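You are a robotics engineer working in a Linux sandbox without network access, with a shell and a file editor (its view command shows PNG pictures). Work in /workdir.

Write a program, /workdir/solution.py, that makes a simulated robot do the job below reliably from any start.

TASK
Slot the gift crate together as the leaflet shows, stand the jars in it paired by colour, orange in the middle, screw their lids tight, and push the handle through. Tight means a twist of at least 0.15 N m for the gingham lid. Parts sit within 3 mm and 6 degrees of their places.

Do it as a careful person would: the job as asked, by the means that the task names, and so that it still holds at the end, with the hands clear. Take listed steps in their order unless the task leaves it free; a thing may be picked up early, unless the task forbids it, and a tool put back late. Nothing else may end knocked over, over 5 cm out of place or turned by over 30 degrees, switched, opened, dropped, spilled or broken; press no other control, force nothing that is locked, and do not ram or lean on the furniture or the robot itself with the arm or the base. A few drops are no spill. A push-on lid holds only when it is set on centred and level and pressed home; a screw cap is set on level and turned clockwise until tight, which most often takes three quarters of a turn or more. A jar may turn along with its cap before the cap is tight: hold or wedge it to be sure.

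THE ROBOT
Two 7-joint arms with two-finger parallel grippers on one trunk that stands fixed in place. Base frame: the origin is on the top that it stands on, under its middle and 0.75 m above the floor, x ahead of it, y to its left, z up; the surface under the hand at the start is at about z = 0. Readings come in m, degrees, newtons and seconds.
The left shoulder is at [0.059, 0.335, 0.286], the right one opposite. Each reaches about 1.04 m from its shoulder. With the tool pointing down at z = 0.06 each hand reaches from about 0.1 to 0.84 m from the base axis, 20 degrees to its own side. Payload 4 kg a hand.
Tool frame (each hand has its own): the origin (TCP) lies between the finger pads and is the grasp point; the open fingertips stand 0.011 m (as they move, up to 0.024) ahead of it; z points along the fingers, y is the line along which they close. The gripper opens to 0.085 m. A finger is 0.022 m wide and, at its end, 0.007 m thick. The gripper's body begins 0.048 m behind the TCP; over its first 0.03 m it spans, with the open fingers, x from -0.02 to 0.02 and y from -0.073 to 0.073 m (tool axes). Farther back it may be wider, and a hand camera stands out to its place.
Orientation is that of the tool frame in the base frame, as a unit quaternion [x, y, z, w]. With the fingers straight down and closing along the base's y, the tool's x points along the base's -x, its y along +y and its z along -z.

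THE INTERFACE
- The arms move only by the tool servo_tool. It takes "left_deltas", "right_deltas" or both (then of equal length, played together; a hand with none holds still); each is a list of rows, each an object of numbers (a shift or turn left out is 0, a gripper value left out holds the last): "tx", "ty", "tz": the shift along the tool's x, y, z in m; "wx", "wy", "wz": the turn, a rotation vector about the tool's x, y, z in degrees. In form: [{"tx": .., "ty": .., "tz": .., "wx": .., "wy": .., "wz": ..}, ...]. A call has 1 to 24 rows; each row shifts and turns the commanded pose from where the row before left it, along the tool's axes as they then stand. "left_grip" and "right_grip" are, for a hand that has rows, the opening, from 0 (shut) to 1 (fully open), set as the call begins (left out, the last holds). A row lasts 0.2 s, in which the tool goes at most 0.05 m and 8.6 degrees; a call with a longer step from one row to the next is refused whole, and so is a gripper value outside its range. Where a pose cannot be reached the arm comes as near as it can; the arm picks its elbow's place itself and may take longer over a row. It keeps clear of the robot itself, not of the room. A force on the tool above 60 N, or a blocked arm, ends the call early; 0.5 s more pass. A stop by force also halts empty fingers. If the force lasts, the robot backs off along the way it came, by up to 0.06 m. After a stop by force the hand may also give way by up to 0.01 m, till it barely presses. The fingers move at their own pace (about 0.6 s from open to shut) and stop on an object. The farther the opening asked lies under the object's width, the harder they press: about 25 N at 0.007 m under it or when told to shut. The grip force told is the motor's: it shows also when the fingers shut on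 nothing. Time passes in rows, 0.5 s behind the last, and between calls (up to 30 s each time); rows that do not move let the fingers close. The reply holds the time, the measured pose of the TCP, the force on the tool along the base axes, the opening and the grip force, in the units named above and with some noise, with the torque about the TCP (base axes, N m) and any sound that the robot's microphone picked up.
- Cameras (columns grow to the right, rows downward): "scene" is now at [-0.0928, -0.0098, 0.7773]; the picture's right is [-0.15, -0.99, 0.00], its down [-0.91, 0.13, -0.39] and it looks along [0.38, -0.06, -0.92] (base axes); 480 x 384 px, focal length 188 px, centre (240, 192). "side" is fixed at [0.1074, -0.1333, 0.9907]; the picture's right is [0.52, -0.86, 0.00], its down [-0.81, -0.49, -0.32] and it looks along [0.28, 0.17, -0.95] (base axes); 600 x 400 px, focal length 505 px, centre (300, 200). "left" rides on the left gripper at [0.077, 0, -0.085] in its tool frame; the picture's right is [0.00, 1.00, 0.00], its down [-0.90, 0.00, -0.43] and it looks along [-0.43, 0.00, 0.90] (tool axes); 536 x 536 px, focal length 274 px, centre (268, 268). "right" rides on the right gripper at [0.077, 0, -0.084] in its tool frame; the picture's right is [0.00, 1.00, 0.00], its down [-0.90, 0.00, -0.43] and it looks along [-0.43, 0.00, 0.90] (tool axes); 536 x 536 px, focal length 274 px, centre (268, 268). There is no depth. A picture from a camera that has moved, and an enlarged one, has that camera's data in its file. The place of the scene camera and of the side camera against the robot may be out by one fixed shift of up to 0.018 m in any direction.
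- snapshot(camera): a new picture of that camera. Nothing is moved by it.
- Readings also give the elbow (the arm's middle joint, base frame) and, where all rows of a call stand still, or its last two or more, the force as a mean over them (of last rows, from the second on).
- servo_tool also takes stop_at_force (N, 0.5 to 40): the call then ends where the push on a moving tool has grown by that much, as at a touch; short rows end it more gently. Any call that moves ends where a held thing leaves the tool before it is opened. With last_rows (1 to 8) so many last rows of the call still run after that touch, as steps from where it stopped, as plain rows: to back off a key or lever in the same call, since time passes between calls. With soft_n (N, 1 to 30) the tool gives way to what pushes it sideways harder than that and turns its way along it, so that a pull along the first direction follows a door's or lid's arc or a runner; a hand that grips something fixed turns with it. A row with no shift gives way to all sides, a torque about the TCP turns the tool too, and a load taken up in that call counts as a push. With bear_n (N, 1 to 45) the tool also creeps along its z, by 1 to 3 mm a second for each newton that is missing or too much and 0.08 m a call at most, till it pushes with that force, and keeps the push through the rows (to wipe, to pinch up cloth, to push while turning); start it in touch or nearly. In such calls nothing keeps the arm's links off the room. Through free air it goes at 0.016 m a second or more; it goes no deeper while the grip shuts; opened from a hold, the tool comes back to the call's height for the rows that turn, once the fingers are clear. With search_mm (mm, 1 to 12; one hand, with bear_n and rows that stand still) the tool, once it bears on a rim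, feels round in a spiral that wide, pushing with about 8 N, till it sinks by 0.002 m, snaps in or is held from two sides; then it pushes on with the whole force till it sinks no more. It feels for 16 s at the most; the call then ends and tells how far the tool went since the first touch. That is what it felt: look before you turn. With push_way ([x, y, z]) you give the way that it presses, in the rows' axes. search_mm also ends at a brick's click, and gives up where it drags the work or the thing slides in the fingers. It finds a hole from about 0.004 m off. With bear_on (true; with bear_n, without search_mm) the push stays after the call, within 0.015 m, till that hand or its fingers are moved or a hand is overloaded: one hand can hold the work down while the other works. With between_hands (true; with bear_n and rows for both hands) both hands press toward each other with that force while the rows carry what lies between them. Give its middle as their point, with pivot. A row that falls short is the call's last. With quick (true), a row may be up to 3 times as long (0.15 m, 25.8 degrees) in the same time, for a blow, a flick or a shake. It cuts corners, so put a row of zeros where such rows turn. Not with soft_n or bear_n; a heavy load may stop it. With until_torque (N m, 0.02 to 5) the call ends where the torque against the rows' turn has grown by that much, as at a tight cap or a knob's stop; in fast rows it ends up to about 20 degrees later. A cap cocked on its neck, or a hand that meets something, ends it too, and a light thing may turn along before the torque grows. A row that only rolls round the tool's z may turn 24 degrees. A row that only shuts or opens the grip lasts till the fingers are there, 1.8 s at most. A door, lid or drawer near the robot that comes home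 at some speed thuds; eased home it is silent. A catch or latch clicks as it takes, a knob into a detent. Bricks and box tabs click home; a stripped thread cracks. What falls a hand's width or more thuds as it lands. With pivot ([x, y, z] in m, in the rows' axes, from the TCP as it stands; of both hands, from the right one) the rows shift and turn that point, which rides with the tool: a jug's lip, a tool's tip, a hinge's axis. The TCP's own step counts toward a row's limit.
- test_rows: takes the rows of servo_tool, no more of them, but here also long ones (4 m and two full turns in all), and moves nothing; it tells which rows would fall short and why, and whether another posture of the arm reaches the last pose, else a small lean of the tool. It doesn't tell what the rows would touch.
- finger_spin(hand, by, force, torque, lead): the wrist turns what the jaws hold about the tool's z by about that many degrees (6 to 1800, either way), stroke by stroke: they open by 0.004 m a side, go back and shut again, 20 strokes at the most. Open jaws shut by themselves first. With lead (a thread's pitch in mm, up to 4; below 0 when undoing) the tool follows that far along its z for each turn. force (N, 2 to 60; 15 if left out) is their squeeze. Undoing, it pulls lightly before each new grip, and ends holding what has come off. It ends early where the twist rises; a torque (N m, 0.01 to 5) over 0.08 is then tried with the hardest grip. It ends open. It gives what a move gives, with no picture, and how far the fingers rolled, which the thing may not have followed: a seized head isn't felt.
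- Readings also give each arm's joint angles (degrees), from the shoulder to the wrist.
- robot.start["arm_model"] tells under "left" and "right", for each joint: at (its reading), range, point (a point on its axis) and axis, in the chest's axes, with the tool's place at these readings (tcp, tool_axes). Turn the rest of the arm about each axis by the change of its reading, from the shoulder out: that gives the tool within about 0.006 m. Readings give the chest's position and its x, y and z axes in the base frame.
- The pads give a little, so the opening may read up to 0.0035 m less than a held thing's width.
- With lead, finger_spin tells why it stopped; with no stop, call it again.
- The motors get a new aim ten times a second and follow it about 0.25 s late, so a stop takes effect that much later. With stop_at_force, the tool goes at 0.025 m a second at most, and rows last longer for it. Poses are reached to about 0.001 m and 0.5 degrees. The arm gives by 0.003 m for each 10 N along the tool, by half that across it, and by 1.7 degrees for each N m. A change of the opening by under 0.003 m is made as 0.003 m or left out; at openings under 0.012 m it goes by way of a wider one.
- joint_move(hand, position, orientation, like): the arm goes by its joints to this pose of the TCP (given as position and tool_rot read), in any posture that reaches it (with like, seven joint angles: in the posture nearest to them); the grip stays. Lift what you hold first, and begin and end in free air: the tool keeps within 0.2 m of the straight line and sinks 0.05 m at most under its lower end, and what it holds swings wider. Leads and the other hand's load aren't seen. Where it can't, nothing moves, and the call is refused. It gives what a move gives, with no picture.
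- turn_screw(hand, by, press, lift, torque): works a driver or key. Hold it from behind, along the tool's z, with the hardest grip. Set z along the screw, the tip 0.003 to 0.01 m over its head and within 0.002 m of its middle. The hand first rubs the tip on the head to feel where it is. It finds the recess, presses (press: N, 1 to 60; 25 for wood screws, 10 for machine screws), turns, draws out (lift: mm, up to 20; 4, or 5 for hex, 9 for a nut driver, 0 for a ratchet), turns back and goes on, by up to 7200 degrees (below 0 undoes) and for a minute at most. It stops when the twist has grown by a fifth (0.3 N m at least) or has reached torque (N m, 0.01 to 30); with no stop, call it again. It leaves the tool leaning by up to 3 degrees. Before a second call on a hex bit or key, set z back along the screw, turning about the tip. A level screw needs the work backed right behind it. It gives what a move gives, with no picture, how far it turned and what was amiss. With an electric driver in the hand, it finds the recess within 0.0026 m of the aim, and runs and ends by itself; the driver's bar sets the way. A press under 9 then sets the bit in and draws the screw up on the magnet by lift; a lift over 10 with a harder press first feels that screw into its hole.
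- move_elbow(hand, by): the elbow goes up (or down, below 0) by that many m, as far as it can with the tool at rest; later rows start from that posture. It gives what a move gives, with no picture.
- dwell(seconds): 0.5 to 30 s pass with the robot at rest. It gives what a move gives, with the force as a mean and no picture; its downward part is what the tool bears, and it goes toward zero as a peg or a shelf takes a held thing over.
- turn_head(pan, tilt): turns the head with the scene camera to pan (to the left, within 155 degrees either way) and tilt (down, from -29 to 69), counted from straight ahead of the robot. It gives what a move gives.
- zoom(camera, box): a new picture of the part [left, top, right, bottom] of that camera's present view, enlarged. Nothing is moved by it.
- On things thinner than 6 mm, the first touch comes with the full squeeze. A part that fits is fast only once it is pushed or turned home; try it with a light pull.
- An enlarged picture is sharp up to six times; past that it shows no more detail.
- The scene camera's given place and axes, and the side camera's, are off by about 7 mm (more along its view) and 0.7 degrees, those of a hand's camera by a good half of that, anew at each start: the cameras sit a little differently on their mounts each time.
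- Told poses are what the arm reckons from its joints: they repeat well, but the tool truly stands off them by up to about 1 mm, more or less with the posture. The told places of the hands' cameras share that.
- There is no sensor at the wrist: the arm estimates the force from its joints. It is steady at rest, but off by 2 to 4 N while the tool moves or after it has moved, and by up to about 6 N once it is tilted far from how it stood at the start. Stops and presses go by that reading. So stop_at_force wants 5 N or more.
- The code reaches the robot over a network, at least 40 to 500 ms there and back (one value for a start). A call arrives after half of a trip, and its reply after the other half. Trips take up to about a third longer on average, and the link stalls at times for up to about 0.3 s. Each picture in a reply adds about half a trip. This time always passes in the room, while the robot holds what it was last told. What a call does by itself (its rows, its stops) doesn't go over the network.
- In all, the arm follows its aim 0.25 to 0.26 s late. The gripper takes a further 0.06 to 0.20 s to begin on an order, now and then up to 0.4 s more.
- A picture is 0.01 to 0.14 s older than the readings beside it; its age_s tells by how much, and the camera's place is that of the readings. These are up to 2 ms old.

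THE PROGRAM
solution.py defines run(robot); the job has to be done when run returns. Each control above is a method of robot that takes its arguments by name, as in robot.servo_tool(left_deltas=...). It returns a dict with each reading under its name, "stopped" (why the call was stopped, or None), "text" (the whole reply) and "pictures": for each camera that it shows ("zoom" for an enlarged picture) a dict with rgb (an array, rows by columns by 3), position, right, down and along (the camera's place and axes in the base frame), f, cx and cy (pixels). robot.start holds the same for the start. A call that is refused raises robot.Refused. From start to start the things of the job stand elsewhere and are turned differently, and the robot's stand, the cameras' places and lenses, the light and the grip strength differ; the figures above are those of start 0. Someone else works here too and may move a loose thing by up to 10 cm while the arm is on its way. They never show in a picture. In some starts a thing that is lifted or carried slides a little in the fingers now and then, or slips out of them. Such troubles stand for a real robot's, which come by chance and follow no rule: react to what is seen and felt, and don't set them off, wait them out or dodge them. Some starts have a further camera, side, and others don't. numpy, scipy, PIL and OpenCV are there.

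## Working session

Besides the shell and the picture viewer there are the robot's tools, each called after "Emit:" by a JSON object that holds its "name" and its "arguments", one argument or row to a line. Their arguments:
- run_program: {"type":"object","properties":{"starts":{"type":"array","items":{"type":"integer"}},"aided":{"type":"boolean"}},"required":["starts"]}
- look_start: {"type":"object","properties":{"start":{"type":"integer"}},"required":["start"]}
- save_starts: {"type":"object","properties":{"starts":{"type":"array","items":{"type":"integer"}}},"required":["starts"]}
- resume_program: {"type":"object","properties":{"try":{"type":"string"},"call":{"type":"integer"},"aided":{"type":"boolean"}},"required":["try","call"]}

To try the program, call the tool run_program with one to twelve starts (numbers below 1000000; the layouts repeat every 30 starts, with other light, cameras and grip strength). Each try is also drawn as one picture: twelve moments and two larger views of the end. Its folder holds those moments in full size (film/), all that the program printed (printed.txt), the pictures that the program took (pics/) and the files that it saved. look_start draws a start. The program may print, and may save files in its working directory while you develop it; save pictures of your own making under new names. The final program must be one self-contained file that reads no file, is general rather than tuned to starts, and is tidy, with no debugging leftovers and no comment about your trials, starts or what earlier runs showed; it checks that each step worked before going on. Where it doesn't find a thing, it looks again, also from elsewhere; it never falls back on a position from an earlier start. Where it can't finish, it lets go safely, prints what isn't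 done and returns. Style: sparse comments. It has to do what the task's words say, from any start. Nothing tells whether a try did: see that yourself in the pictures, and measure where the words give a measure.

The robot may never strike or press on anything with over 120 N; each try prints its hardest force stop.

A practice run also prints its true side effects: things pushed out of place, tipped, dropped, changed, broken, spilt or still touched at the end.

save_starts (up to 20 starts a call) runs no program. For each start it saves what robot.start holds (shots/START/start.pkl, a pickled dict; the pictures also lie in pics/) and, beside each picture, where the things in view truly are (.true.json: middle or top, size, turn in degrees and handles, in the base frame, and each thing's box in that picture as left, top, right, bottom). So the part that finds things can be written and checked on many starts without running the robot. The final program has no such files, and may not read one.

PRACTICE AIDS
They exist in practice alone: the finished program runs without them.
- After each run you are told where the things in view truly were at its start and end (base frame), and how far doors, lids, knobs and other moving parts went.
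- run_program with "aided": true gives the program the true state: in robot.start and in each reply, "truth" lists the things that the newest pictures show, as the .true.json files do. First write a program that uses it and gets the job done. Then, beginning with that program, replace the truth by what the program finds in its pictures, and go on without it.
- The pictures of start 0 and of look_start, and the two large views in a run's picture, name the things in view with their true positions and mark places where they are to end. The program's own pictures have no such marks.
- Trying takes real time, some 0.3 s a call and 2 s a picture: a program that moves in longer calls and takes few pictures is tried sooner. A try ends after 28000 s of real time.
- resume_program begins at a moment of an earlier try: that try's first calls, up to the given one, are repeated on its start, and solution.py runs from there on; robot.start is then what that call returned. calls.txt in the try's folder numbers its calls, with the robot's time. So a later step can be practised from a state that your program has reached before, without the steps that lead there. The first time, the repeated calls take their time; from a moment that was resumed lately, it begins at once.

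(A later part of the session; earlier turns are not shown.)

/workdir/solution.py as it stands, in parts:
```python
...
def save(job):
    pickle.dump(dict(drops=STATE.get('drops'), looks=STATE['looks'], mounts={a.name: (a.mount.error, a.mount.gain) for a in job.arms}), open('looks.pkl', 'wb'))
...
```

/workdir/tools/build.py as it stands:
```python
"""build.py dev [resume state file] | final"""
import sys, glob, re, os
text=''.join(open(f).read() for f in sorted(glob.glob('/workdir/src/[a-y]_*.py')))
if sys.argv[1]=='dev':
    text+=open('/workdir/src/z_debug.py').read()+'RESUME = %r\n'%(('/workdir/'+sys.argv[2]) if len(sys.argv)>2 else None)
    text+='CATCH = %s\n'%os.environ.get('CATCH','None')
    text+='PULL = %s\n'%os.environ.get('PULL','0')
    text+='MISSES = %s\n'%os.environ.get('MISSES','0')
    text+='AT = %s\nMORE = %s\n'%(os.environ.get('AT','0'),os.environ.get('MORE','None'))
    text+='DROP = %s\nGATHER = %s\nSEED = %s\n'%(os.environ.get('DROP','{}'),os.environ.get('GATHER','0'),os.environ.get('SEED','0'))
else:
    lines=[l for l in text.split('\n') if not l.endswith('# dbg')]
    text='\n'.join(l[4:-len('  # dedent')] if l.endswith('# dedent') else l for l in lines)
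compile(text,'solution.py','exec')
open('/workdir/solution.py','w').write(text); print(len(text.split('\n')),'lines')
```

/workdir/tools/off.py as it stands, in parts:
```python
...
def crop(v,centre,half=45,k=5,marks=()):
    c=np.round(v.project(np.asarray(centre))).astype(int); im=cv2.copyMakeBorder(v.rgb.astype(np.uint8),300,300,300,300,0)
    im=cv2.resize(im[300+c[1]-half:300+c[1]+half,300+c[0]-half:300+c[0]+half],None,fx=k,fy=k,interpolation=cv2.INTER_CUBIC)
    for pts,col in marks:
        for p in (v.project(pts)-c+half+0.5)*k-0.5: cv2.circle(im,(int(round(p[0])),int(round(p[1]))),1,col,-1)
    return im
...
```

Emit:
{"name": "resume_program", "arguments": {
  "try": "040_start148",
  "call": 406,
  "aided": true
}}

```text
start 148: the program ran to its end; ended at 2034 s after 578 calls; force stops 0; side effects: none; picture: runs/067_start148/film.png
truly, at the start (base frame, m): crate end middle [0.348, 0.22, 0.072], turned -90.0 degrees; crate side middle [0.515, 0.27, 0.028], turned -90.0 degrees; short divider middle [0.182, 0.069, 0.015], turned -143.0 degrees; crate end middle [0.292, 0.22, 0.072], turned -90.0 degrees; crate side middle [0.463, 0.27, 0.028], turned -90.0 degrees; short divider middle [0.455, -0.07, 0.024], turned -90.0 degrees; long divider middle [0.408, 0.27, 0.024], turned -90.0 degrees; little cherry jam jar middle [0.541, -0.173, 0.035], turned 80.0 degrees; little cherry jam jar middle [0.437, -0.25, 0.035], turned -90.0 degrees; little apricot jam jar middle [0.513, -0.25, 0.035], turned -90.0 degrees; little apricot jam jar middle [0.437, -0.33, 0.035], turned -90.0 degrees; little grape jam jar middle [0.513, -0.33, 0.035], turned -90.0 degrees; little grape jam jar middle [0.464, -0.183, 0.035], turned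 9.0 degrees; crate handle middle [0.515, 0.0, 0.023], turned 0.0 degrees; gingham lid middle [0.361, -0.17, 0.015], turned -90.0 degrees; gingham lid middle [0.259, -0.155, 0.015], turned 70.0 degrees
truly, at the end (base frame, m): crate end middle [0.34, 0.084, 0.073], turned -179.0 degrees; crate side middle [0.284, -0.001, 0.04], turned -90.0 degrees; short divider middle [0.34, 0.029, 0.036], turned 179.0 degrees; crate end middle [0.34, -0.084, 0.073], turned 1.0 degrees; crate side middle [0.397, 0.0, 0.04], turned -90.0 degrees; short divider middle [0.341, -0.027, 0.036], turned 178.0 degrees; long divider middle [0.341, 0.001, 0.036], turned -89.0 degrees; little cherry jam jar middle [0.313, 0.055, 0.047], turned 179.0 degrees; little cherry jam jar middle [0.37, 0.057, 0.047], turned -90.0 degrees; little apricot jam jar middle [0.369, 0.001, 0.047], turned -88.0 degrees; little apricot jam jar middle [0.312, 0.001, 0.047], turned -89.0 degrees; little grape jam jar middle [0.37, -0.058, 0.047], turned -1.0 degrees; little grape jam jar middle [0.313, -0.056, 0.047], turned 2.0 degrees; crate handle middle [0.515, 0.0, 0.023], turned 0.0 degrees; gingham lid middle [0.313, 0.055, 0.071], turned 46.0 degrees; gingham lid middle [0.312, 0.001, 0.071], turned 76.0 degrees
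grape lid: the lid was set down for a new grip
Stopped: enough
Not done: handle
```

```bash
cd /workdir; ls runs | tail -3; cat runs/067_start148/printed.txt; grep -E "=== |PULL|NEGATIVE|hanging|locate jar|lowered -?[0-9]|TROUBLE|placed|Traceback" runs/067_start148/log.txt | cut -c1-170
```

```text
066_start192
066_start193
067_start148
grape lid: the lid was set down for a new grip
Stopped: enough
Not done: handle
406 0 === step 13 cherry lid real 619
429 884 locate jar 0.7975
439 913 hanging 0.4604
439 913 locate jar 0.6851
439 913 NEGATIVE False
441 921 lowered 1.801
442 921 PULL 13 0.1475 1.801
451 947 hanging 0.794
451 947 locate jar 0.4217
453 954 lowered 1.512
457 958 placed 0.80 lid [368.9  56.9  75.1] y-60.32 tilt 0.1
507 1050 === step 14 cherry lid real 926
528 1107 locate jar 0.7402
530 1112 lowered 1.703
531 1112 PULL 14 0.4066 1.703
533 1117 lowered 1.101
538 1125 placed 0.77 lid err [1.  1.1 2.4] true [0.312 0.052 0.073] yaw -45.1/-135.0 tilt 0.7/0
579 1203 === step 15 apricot lid real 1146
602 1264 locate jar 0.7273
611 1288 hanging 0.5692
611 1288 locate jar 0.736
611 1288 NEGATIVE False
613 1296 lowered 1.528
614 1296 PULL 15 0.4903 1.528
622 1317 hanging 0.8635
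622 1317 locate jar 0.3367
624 1324 lowered 1.58
628 1328 placed 0.84 lid [369.8   0.2  75.4] y-134.94 tilt 1.1
675 1413 === step 16 apricot lid real 1405
696 1466 locate jar 0.7611
698 1472 lowered 1.104
699 1472 PULL 16 0.1724 1.104
706 1487 hanging 0.8465
706 1487 locate jar 0.3703
708 1494 lowered 1.405
712 1498 placed 0.83 lid err [0.8 0.9 2. ] true [ 0.312 -0.001  0.073] yaw -15.5/-106.0 tilt 1.0/0
759 1581 === step 17 grape lid real 1613
784 1648 locate jar 0.837
792 1667 hanging 0.5802
792 1667 locate jar 0.7759
792 1667 NEGATIVE False
794 1675 lowered -0.2744
795 1675 PULL 17 0.4688 -0.2744
797 1679 lowered 0.8968
802 1684 placed 0.67 lid [368.7 -58.   73.8] y-179.57 tilt 2.9
865 1795 === step 18 grape lid real 1850
885 1841 TROUBLE the lid was set down for a new grip
912 1906 locate jar 0.7806
914 1912 lowered 1.066
915 1912 PULL 18 0.6505 1.066
922 1928 hanging 0.9019
922 1928 locate jar 0.4046
924 1935 lowered 0.909
928 1939 placed 0.75 lid [313.8 -56.2  73.8] y-120.76 tilt 1.1
984 2034 === end real 2107 cpu 154 MB 172
```

View /workdir/runs/067_start148/film.png

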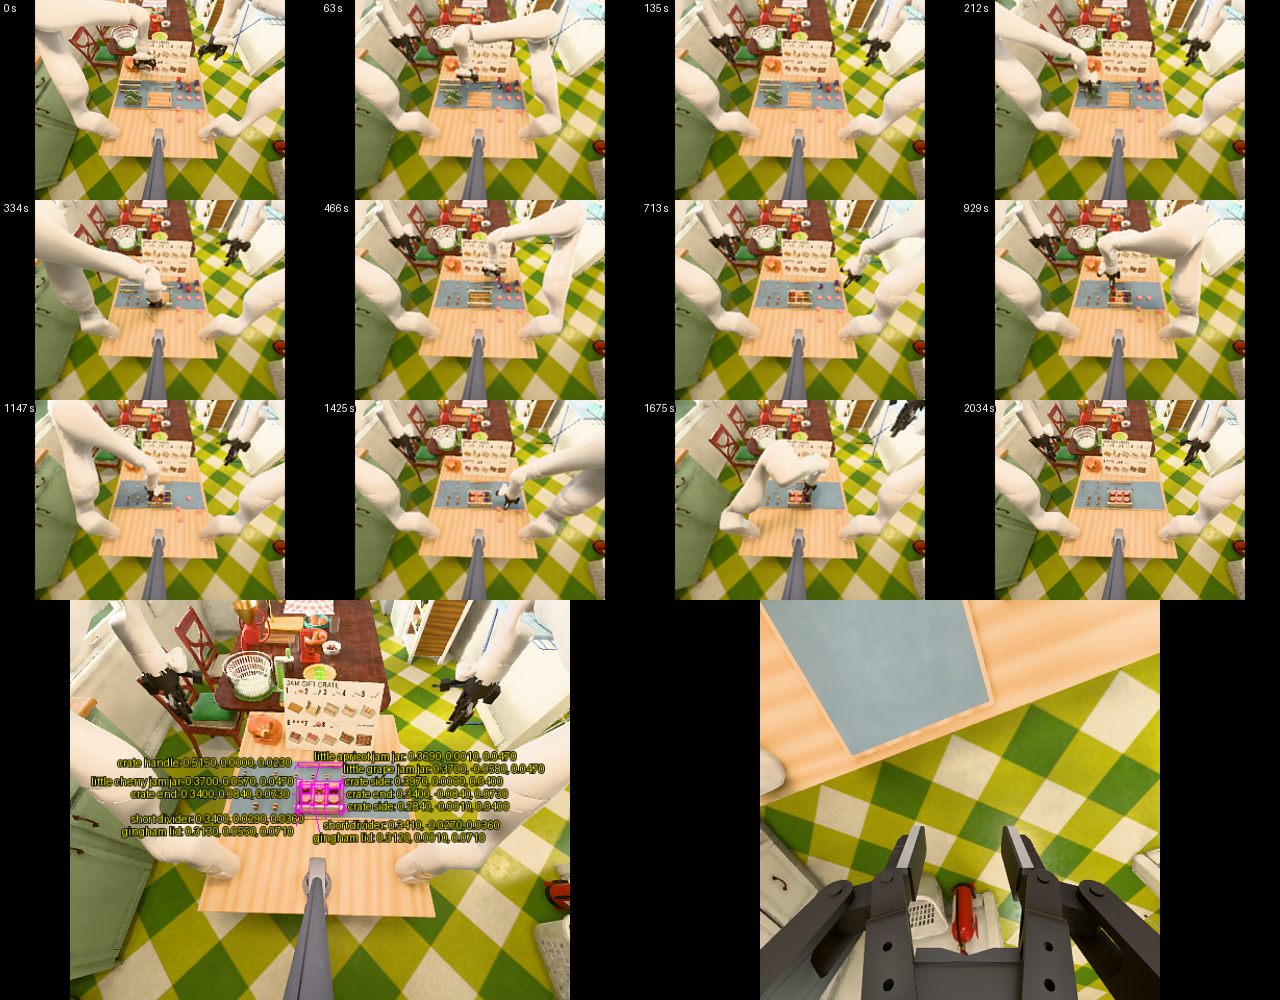

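```bash
cd /workdir; python3 tools/build.py final; diff /tmp/solution_066.py solution.py; grep -nE "dbg|trace\(|compare\(|PULL|pulled|pickle|open\(" solution.py; awk 'length>120' solution.py | wc -l; python3 -c "import solution" && echo imports; python3 -m pyflakes solution.py 2>&1 | head -5; cp solution.py /tmp/solution_068.py
```

```text
2838 lines
1094c1094
<         """Measure where an open jar stands in its cell."""
---
>         """Measure where an open jar stands in its cell. Returns how well the pictures agree."""
1099a1100
>         return score
1860a1862,1865
>     def look_round(self):
>         turns = [turn for turn in (-65, 65, -125, 125) if self.job.is_free(self.arm, self.above(55, turn), 0.012)]
>         return [self.look(55, turn) for turn in (*turns[:2], 0)]
> 
1863,1864c1868
<         turns = [turn for turn in (-65, 65, -125, 125) if self.job.is_free(self.arm, self.above(55, turn), 0.012)]
<         views = [self.look(55, turn) for turn in (*turns[:2], 0)]
---
>         views = self.look_round()
1869a1874,1893
>     def lifts_jar(self):
>         """Draw the lid straight up and look: one that has taken hold of the thread brings its jar along."""
>         arm, jar = self.arm, self.step.under.thing
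>         arm.move(moved(arm.stance, UP * 0.045), step=0.01)
>         views = self.look_round()
>         in_hand = inverse(arm.tool) @ shifted(jar.T, self.part.place - (self.room.frame @ self.seat)[:3, 3])
>         hanging = np.mean([best_fit(JAR, view.tool @ in_hand, [view], (1, 1, 1.5, 3, 3, 6),
>                                     [(LID, view.tool @ arm.in_hand)], enough=0.7)[1] for view in views])
>         return self.room.locate_jar(jar, views) < min(hanging - 0.05, 0.65)
> 
>     def set_jar_back(self):
>         """Stand the jar that hangs from the lid in its cell again."""
>         self.seat[:2, 3] = self.step.seat[:2, 3]
>         for x, y, _ in (np.zeros(3), *ring(1.5, 0, 4)):
>             self.arm.move(*[self.stance(x, y, 50)] * 2, step=0.01)
>             high = self.press(self.stance(x, y, -2.5))
>             if high < 9:
>                 return high
>         raise Trouble('the jar catches on its cell')
> 
1875c1899
<         path, high = self.descend(0, 0)
---
>         high = self.descend(0, 0)[1]
1889,1891c1913,1921
<             arm.move(moved(arm.stance, UP * (9 - high) * MM), *[self.stance(*aim + 9 * UP)] * 2, step=0.004)
<             high = self.press(self.stance(*aim - 2.5 * UP))
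<         self.give_up(path)
---
>             if high > 2.8:
>                 arm.move(moved(arm.stance, UP * (9 - high) * MM), *[self.stance(*aim + 9 * UP)] * 2, step=0.004)
>                 high = self.press(self.stance(*aim - 2.5 * UP))
>             elif self.lifts_jar():
>                 return self.set_jar_back()
>             else:
>                 high = self.descend(*aim[:2])[1]
>         if self.lifts_jar():
>             return self.set_jar_back()
101:    cosine = (np.trace(A[:3, :3].T @ B[:3, :3]) - 1) / 2
847:    def is_open(self, points, margin):
878:            if len(kept) < count and not on_rim and self.is_open(points, 1 * MM).mean() > 0.5 and not any(
0
imports
python3.13: No module named pyflakes
```

Emit:
{"name": "run_program", "arguments": {
  "starts": [194,195,196]
}}

```text
start 194: the program ran to its end; ended at 1735 s after 1002 calls; force stops 0; side effects: none; picture: runs/068_start194/film.png
truly, at the start (base frame, m): crate end middle [0.248, 0.22, 0.072], turned -90.0 degrees; crate side middle [0.415, 0.27, 0.028], turned -90.0 degrees; short divider middle [0.355, 0.07, 0.024], turned -90.0 degrees; crate end middle [0.192, 0.22, 0.072], turned -90.0 degrees; crate side middle [0.363, 0.27, 0.028], turned -90.0 degrees; short divider middle [0.355, -0.07, 0.024], turned -90.0 degrees; long divider middle [0.308, 0.27, 0.024], turned -90.0 degrees; little cherry jam jar middle [0.413, -0.17, 0.035], turned -90.0 degrees; little cherry jam jar middle [0.337, -0.25, 0.035], turned -90.0 degrees; little apricot jam jar middle [0.413, -0.25, 0.035], turned -90.0 degrees; little apricot jam jar middle [0.337, -0.33, 0.035], turned -90.0 degrees; little grape jam jar middle [0.496, -0.323, 0.026], turned 175.0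 degrees; little grape jam jar middle [0.337, -0.17, 0.035], turned -90.0 degrees; crate handle middle [0.415, 0.0, 0.023], turned 0.0 degrees; gingham lid middle [0.261, -0.17, 0.015], turned -90.0 degrees; gingham lid middle [0.177, -0.183, 0.015], turned -58.0 degrees
truly, at the end (base frame, m): crate end middle [0.238, -0.083, 0.073], turned 178.0 degrees; crate side middle [0.297, 0.0, 0.04], turned -92.0 degrees; short divider middle [0.24, -0.026, 0.036], turned 177.0 degrees; crate end middle [0.243, 0.085, 0.073], turned 178.0 degrees; crate side middle [0.185, 0.003, 0.04], turned -92.0 degrees; short divider middle [0.241, 0.029, 0.036], turned -2.0 degrees; long divider middle [0.241, 0.002, 0.036], turned 89.0 degrees; little cherry jam jar middle [0.271, 0.055, 0.047], turned 88.0 degrees; little cherry jam jar middle [0.213, 0.058, 0.047], turned -92.0 degrees; little apricot jam jar middle [0.269, 0.001, 0.047], turned -90.0 degrees; little apricot jam jar middle [0.213, 0.003, 0.047], turned -2.0 degrees; little grape jam jar middle [0.269, -0.056, 0.047], turned -92.0 degrees; little grape jam jar middle [0.21, -0.054, 0.047], turned 0.0 degrees; crate handle middle [0.241, 0.001, 0.12], turned -2.0 degrees; gingham lid middle [0.269, 0.001, 0.071], turned 47.0 degrees; gingham lid middle [0.271, 0.055, 0.071], turned 41.0 degrees
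cherry jar: the jar slipped out
grape jar: the right arm was stopped: stopped in row 1 (right hand): the held thing left the tool; the commanded pose is now the measured one
The crate is packed.

start 195: the program ran to its end; ended at 1844 s after 987 calls; force stops 0; side effects: none; picture: runs/068_start195/film.png
truly, at the start (base frame, m): crate end middle [0.348, 0.22, 0.072], turned -90.0 degrees; crate side middle [0.515, 0.27, 0.028], turned -90.0 degrees; short divider middle [0.222, 0.167, 0.021], turned 173.0 degrees; crate end middle [0.292, 0.22, 0.072], turned -90.0 degrees; crate side middle [0.463, 0.27, 0.028], turned -90.0 degrees; short divider middle [0.455, -0.07, 0.024], turned -90.0 degrees; long divider middle [0.408, 0.27, 0.024], turned -90.0 degrees; little cherry jam jar middle [0.513, -0.17, 0.035], turned -90.0 degrees; little cherry jam jar middle [0.437, -0.25, 0.035], turned -90.0 degrees; little apricot jam jar middle [0.533, -0.267, 0.035], turned 85.0 degrees; little apricot jam jar middle [0.437, -0.33, 0.035], turned -90.0 degrees; little grape jam jar middle [0.513, -0.33, 0.035], turned -90.0 degrees; little grape jam jar middle [0.437, -0.17, 0.035], turned -90.0 degrees; crate handle middle [0.515, 0.0, 0.023], turned 0.0 degrees; gingham lid middle [0.361, -0.17, 0.015], turned -90.0 degrees; gingham lid middle [0.175, -0.1, 0.006], turned -16.0 degrees
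truly, at the end (base frame, m): crate end middle [0.337, -0.085, 0.073], turned 179.0 degrees; crate side middle [0.283, 0.0, 0.04], turned -92.0 degrees; short divider middle [0.339, -0.028, 0.036], turned -3.0 degrees; crate end middle [0.342, 0.083, 0.073], turned 179.0 degrees; crate side middle [0.395, -0.002, 0.04], turned -92.0 degrees; short divider middle [0.339, 0.028, 0.036], turned -2.0 degrees; long divider middle [0.339, 0.0, 0.036], turned 90.0 degrees; little cherry jam jar middle [0.313, 0.056, 0.047], turned 0.0 degrees; little cherry jam jar middle [0.369, 0.055, 0.047], turned -90.0 degrees; little apricot jam jar middle [0.368, 0.0, 0.047], turned 91.0 degrees; little apricot jam jar middle [0.312, 0.003, 0.047], turned -2.0 degrees; little grape jam jar middle [0.367, -0.057, 0.047], turned 0.0 degrees; little grape jam jar middle [0.31, -0.056, 0.047], turned -90.0 degrees; crate handle middle [0.339, 0.0, 0.12], turned -1.0 degrees; gingham lid middle [0.312, 0.003, 0.071], turned -61.0 degrees; gingham lid middle [0.369, 0.055, 0.071], turned 121.0 degrees
apricot lid: the right arm was stopped: stopped in row 10 (right hand): the held thing left the tool; the commanded pose is now the measured one
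The crate is packed.

start 196: the program ran to its end; ended at 1572 s after 963 calls; force stops 0; side effects: none; picture: runs/068_start196/film.png
truly, at the start (base frame, m): crate end middle [0.348, 0.22, 0.072], turned -90.0 degrees; crate side middle [0.515, 0.27, 0.028], turned -90.0 degrees; short divider middle [0.455, 0.07, 0.024], turned -90.0 degrees; crate end middle [0.292, 0.22, 0.072], turned -90.0 degrees; crate side middle [0.463, 0.27, 0.028], turned -90.0 degrees; short divider middle [0.455, -0.07, 0.024], turned -90.0 degrees; long divider middle [0.491, 0.27, 0.024], turned 89.0 degrees; little cherry jam jar middle [0.513, -0.17, 0.035], turned -90.0 degrees; little cherry jam jar middle [0.437, -0.25, 0.035], turned -90.0 degrees; little apricot jam jar middle [0.513, -0.25, 0.035], turned -90.0 degrees; little apricot jam jar middle [0.437, -0.33, 0.035], turned -90.0 degrees; little grape jam jar middle [0.529, -0.339, 0.035], turned 0.0 degrees; little grape jam jar middle [0.437, -0.17, 0.035], turned -90.0 degrees; crate handle middle [0.515, 0.0, 0.023], turned 0.0 degrees; gingham lid middle [0.376, -0.175, 0.015], turned 85.0 degrees; gingham lid middle [0.163, -0.117, 0.006], turned -45.0 degrees
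truly, at the end (base frame, m): crate end middle [0.339, -0.084, 0.073], turned 0.0 degrees; crate side middle [0.396, 0.0, 0.04], turned -91.0 degrees; short divider middle [0.341, -0.027, 0.036], turned -2.0 degrees; crate end middle [0.341, 0.086, 0.073], turned -180.0 degrees; crate side middle [0.284, 0.0, 0.04], turned -91.0 degrees; short divider middle [0.34, 0.029, 0.036], turned 178.0 degrees; long divider middle [0.341, 0.0, 0.036], turned 91.0 degrees; little cherry jam jar middle [0.312, 0.056, 0.047], turned -90.0 degrees; little cherry jam jar middle [0.369, 0.057, 0.047], turned -91.0 degrees; little apricot jam jar middle [0.368, 0.001, 0.047], turned -88.0 degrees; little apricot jam jar middle [0.312, 0.002, 0.047], turned -180.0 degrees; little grape jam jar middle [0.369, -0.056, 0.047], turned 91.0 degrees; little grape jam jar middle [0.312, -0.056, 0.047], turned -90.0 degrees; crate handle middle [0.34, 0.0, 0.12], turned 51.0 degrees; gingham lid middle [0.368, 0.001, 0.071], turned -71.0 degrees; gingham lid middle [0.312, -0.056, 0.071], turned -104.0 degrees
side: the side was set down for a new grip
The crate is packed.
```

```bash
cd /workdir; cmp solution.py /tmp/solution_068.py && echo same; python3 - <<'E'
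from PIL import Image, ImageDraw
import glob,json
rows=[]
for s in (194,195,196):
    fs=sorted(glob.glob(f'runs/068_start{s}/pics/*.png'),key=lambda f:int(f.split('/')[-1].split('_')[0]))[-3:]
    rows.append([(s,f) for f in fs])
W=480
im=Image.new('RGB',(W*3,W*3))
for r,row in enumerate(rows):
    for c,(s,f) in enumerate(row):
        p=Image.open(f).convert('RGB').crop((88,88,448,448)).resize((W,W),Image.LANCZOS)
        ImageDraw.Draw(p).text((4,4),f'{s} '+f.split('/')[-1],fill=(255,255,0)); im.paste(p,(c*W,r*W))
im.save('v/m.png')
E
```

```text
same
```

View /workdir/v/m.png

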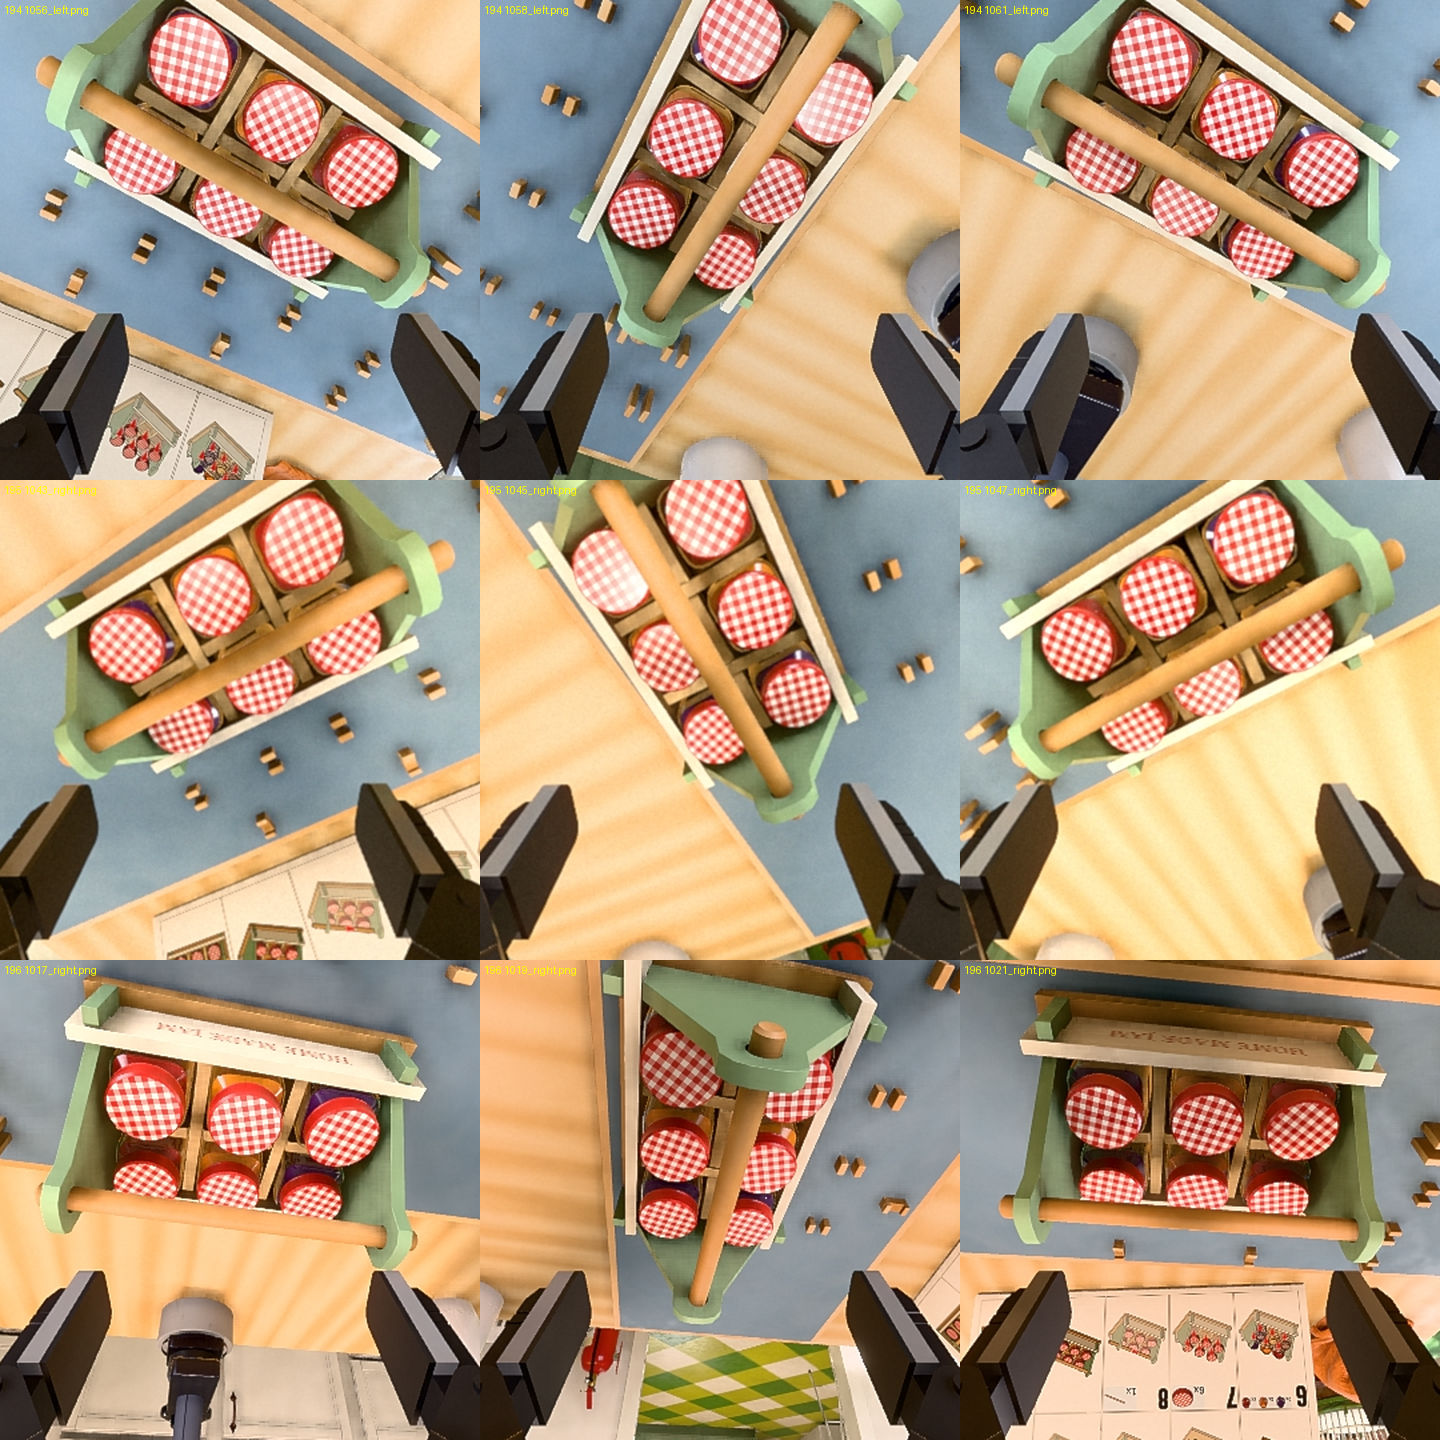

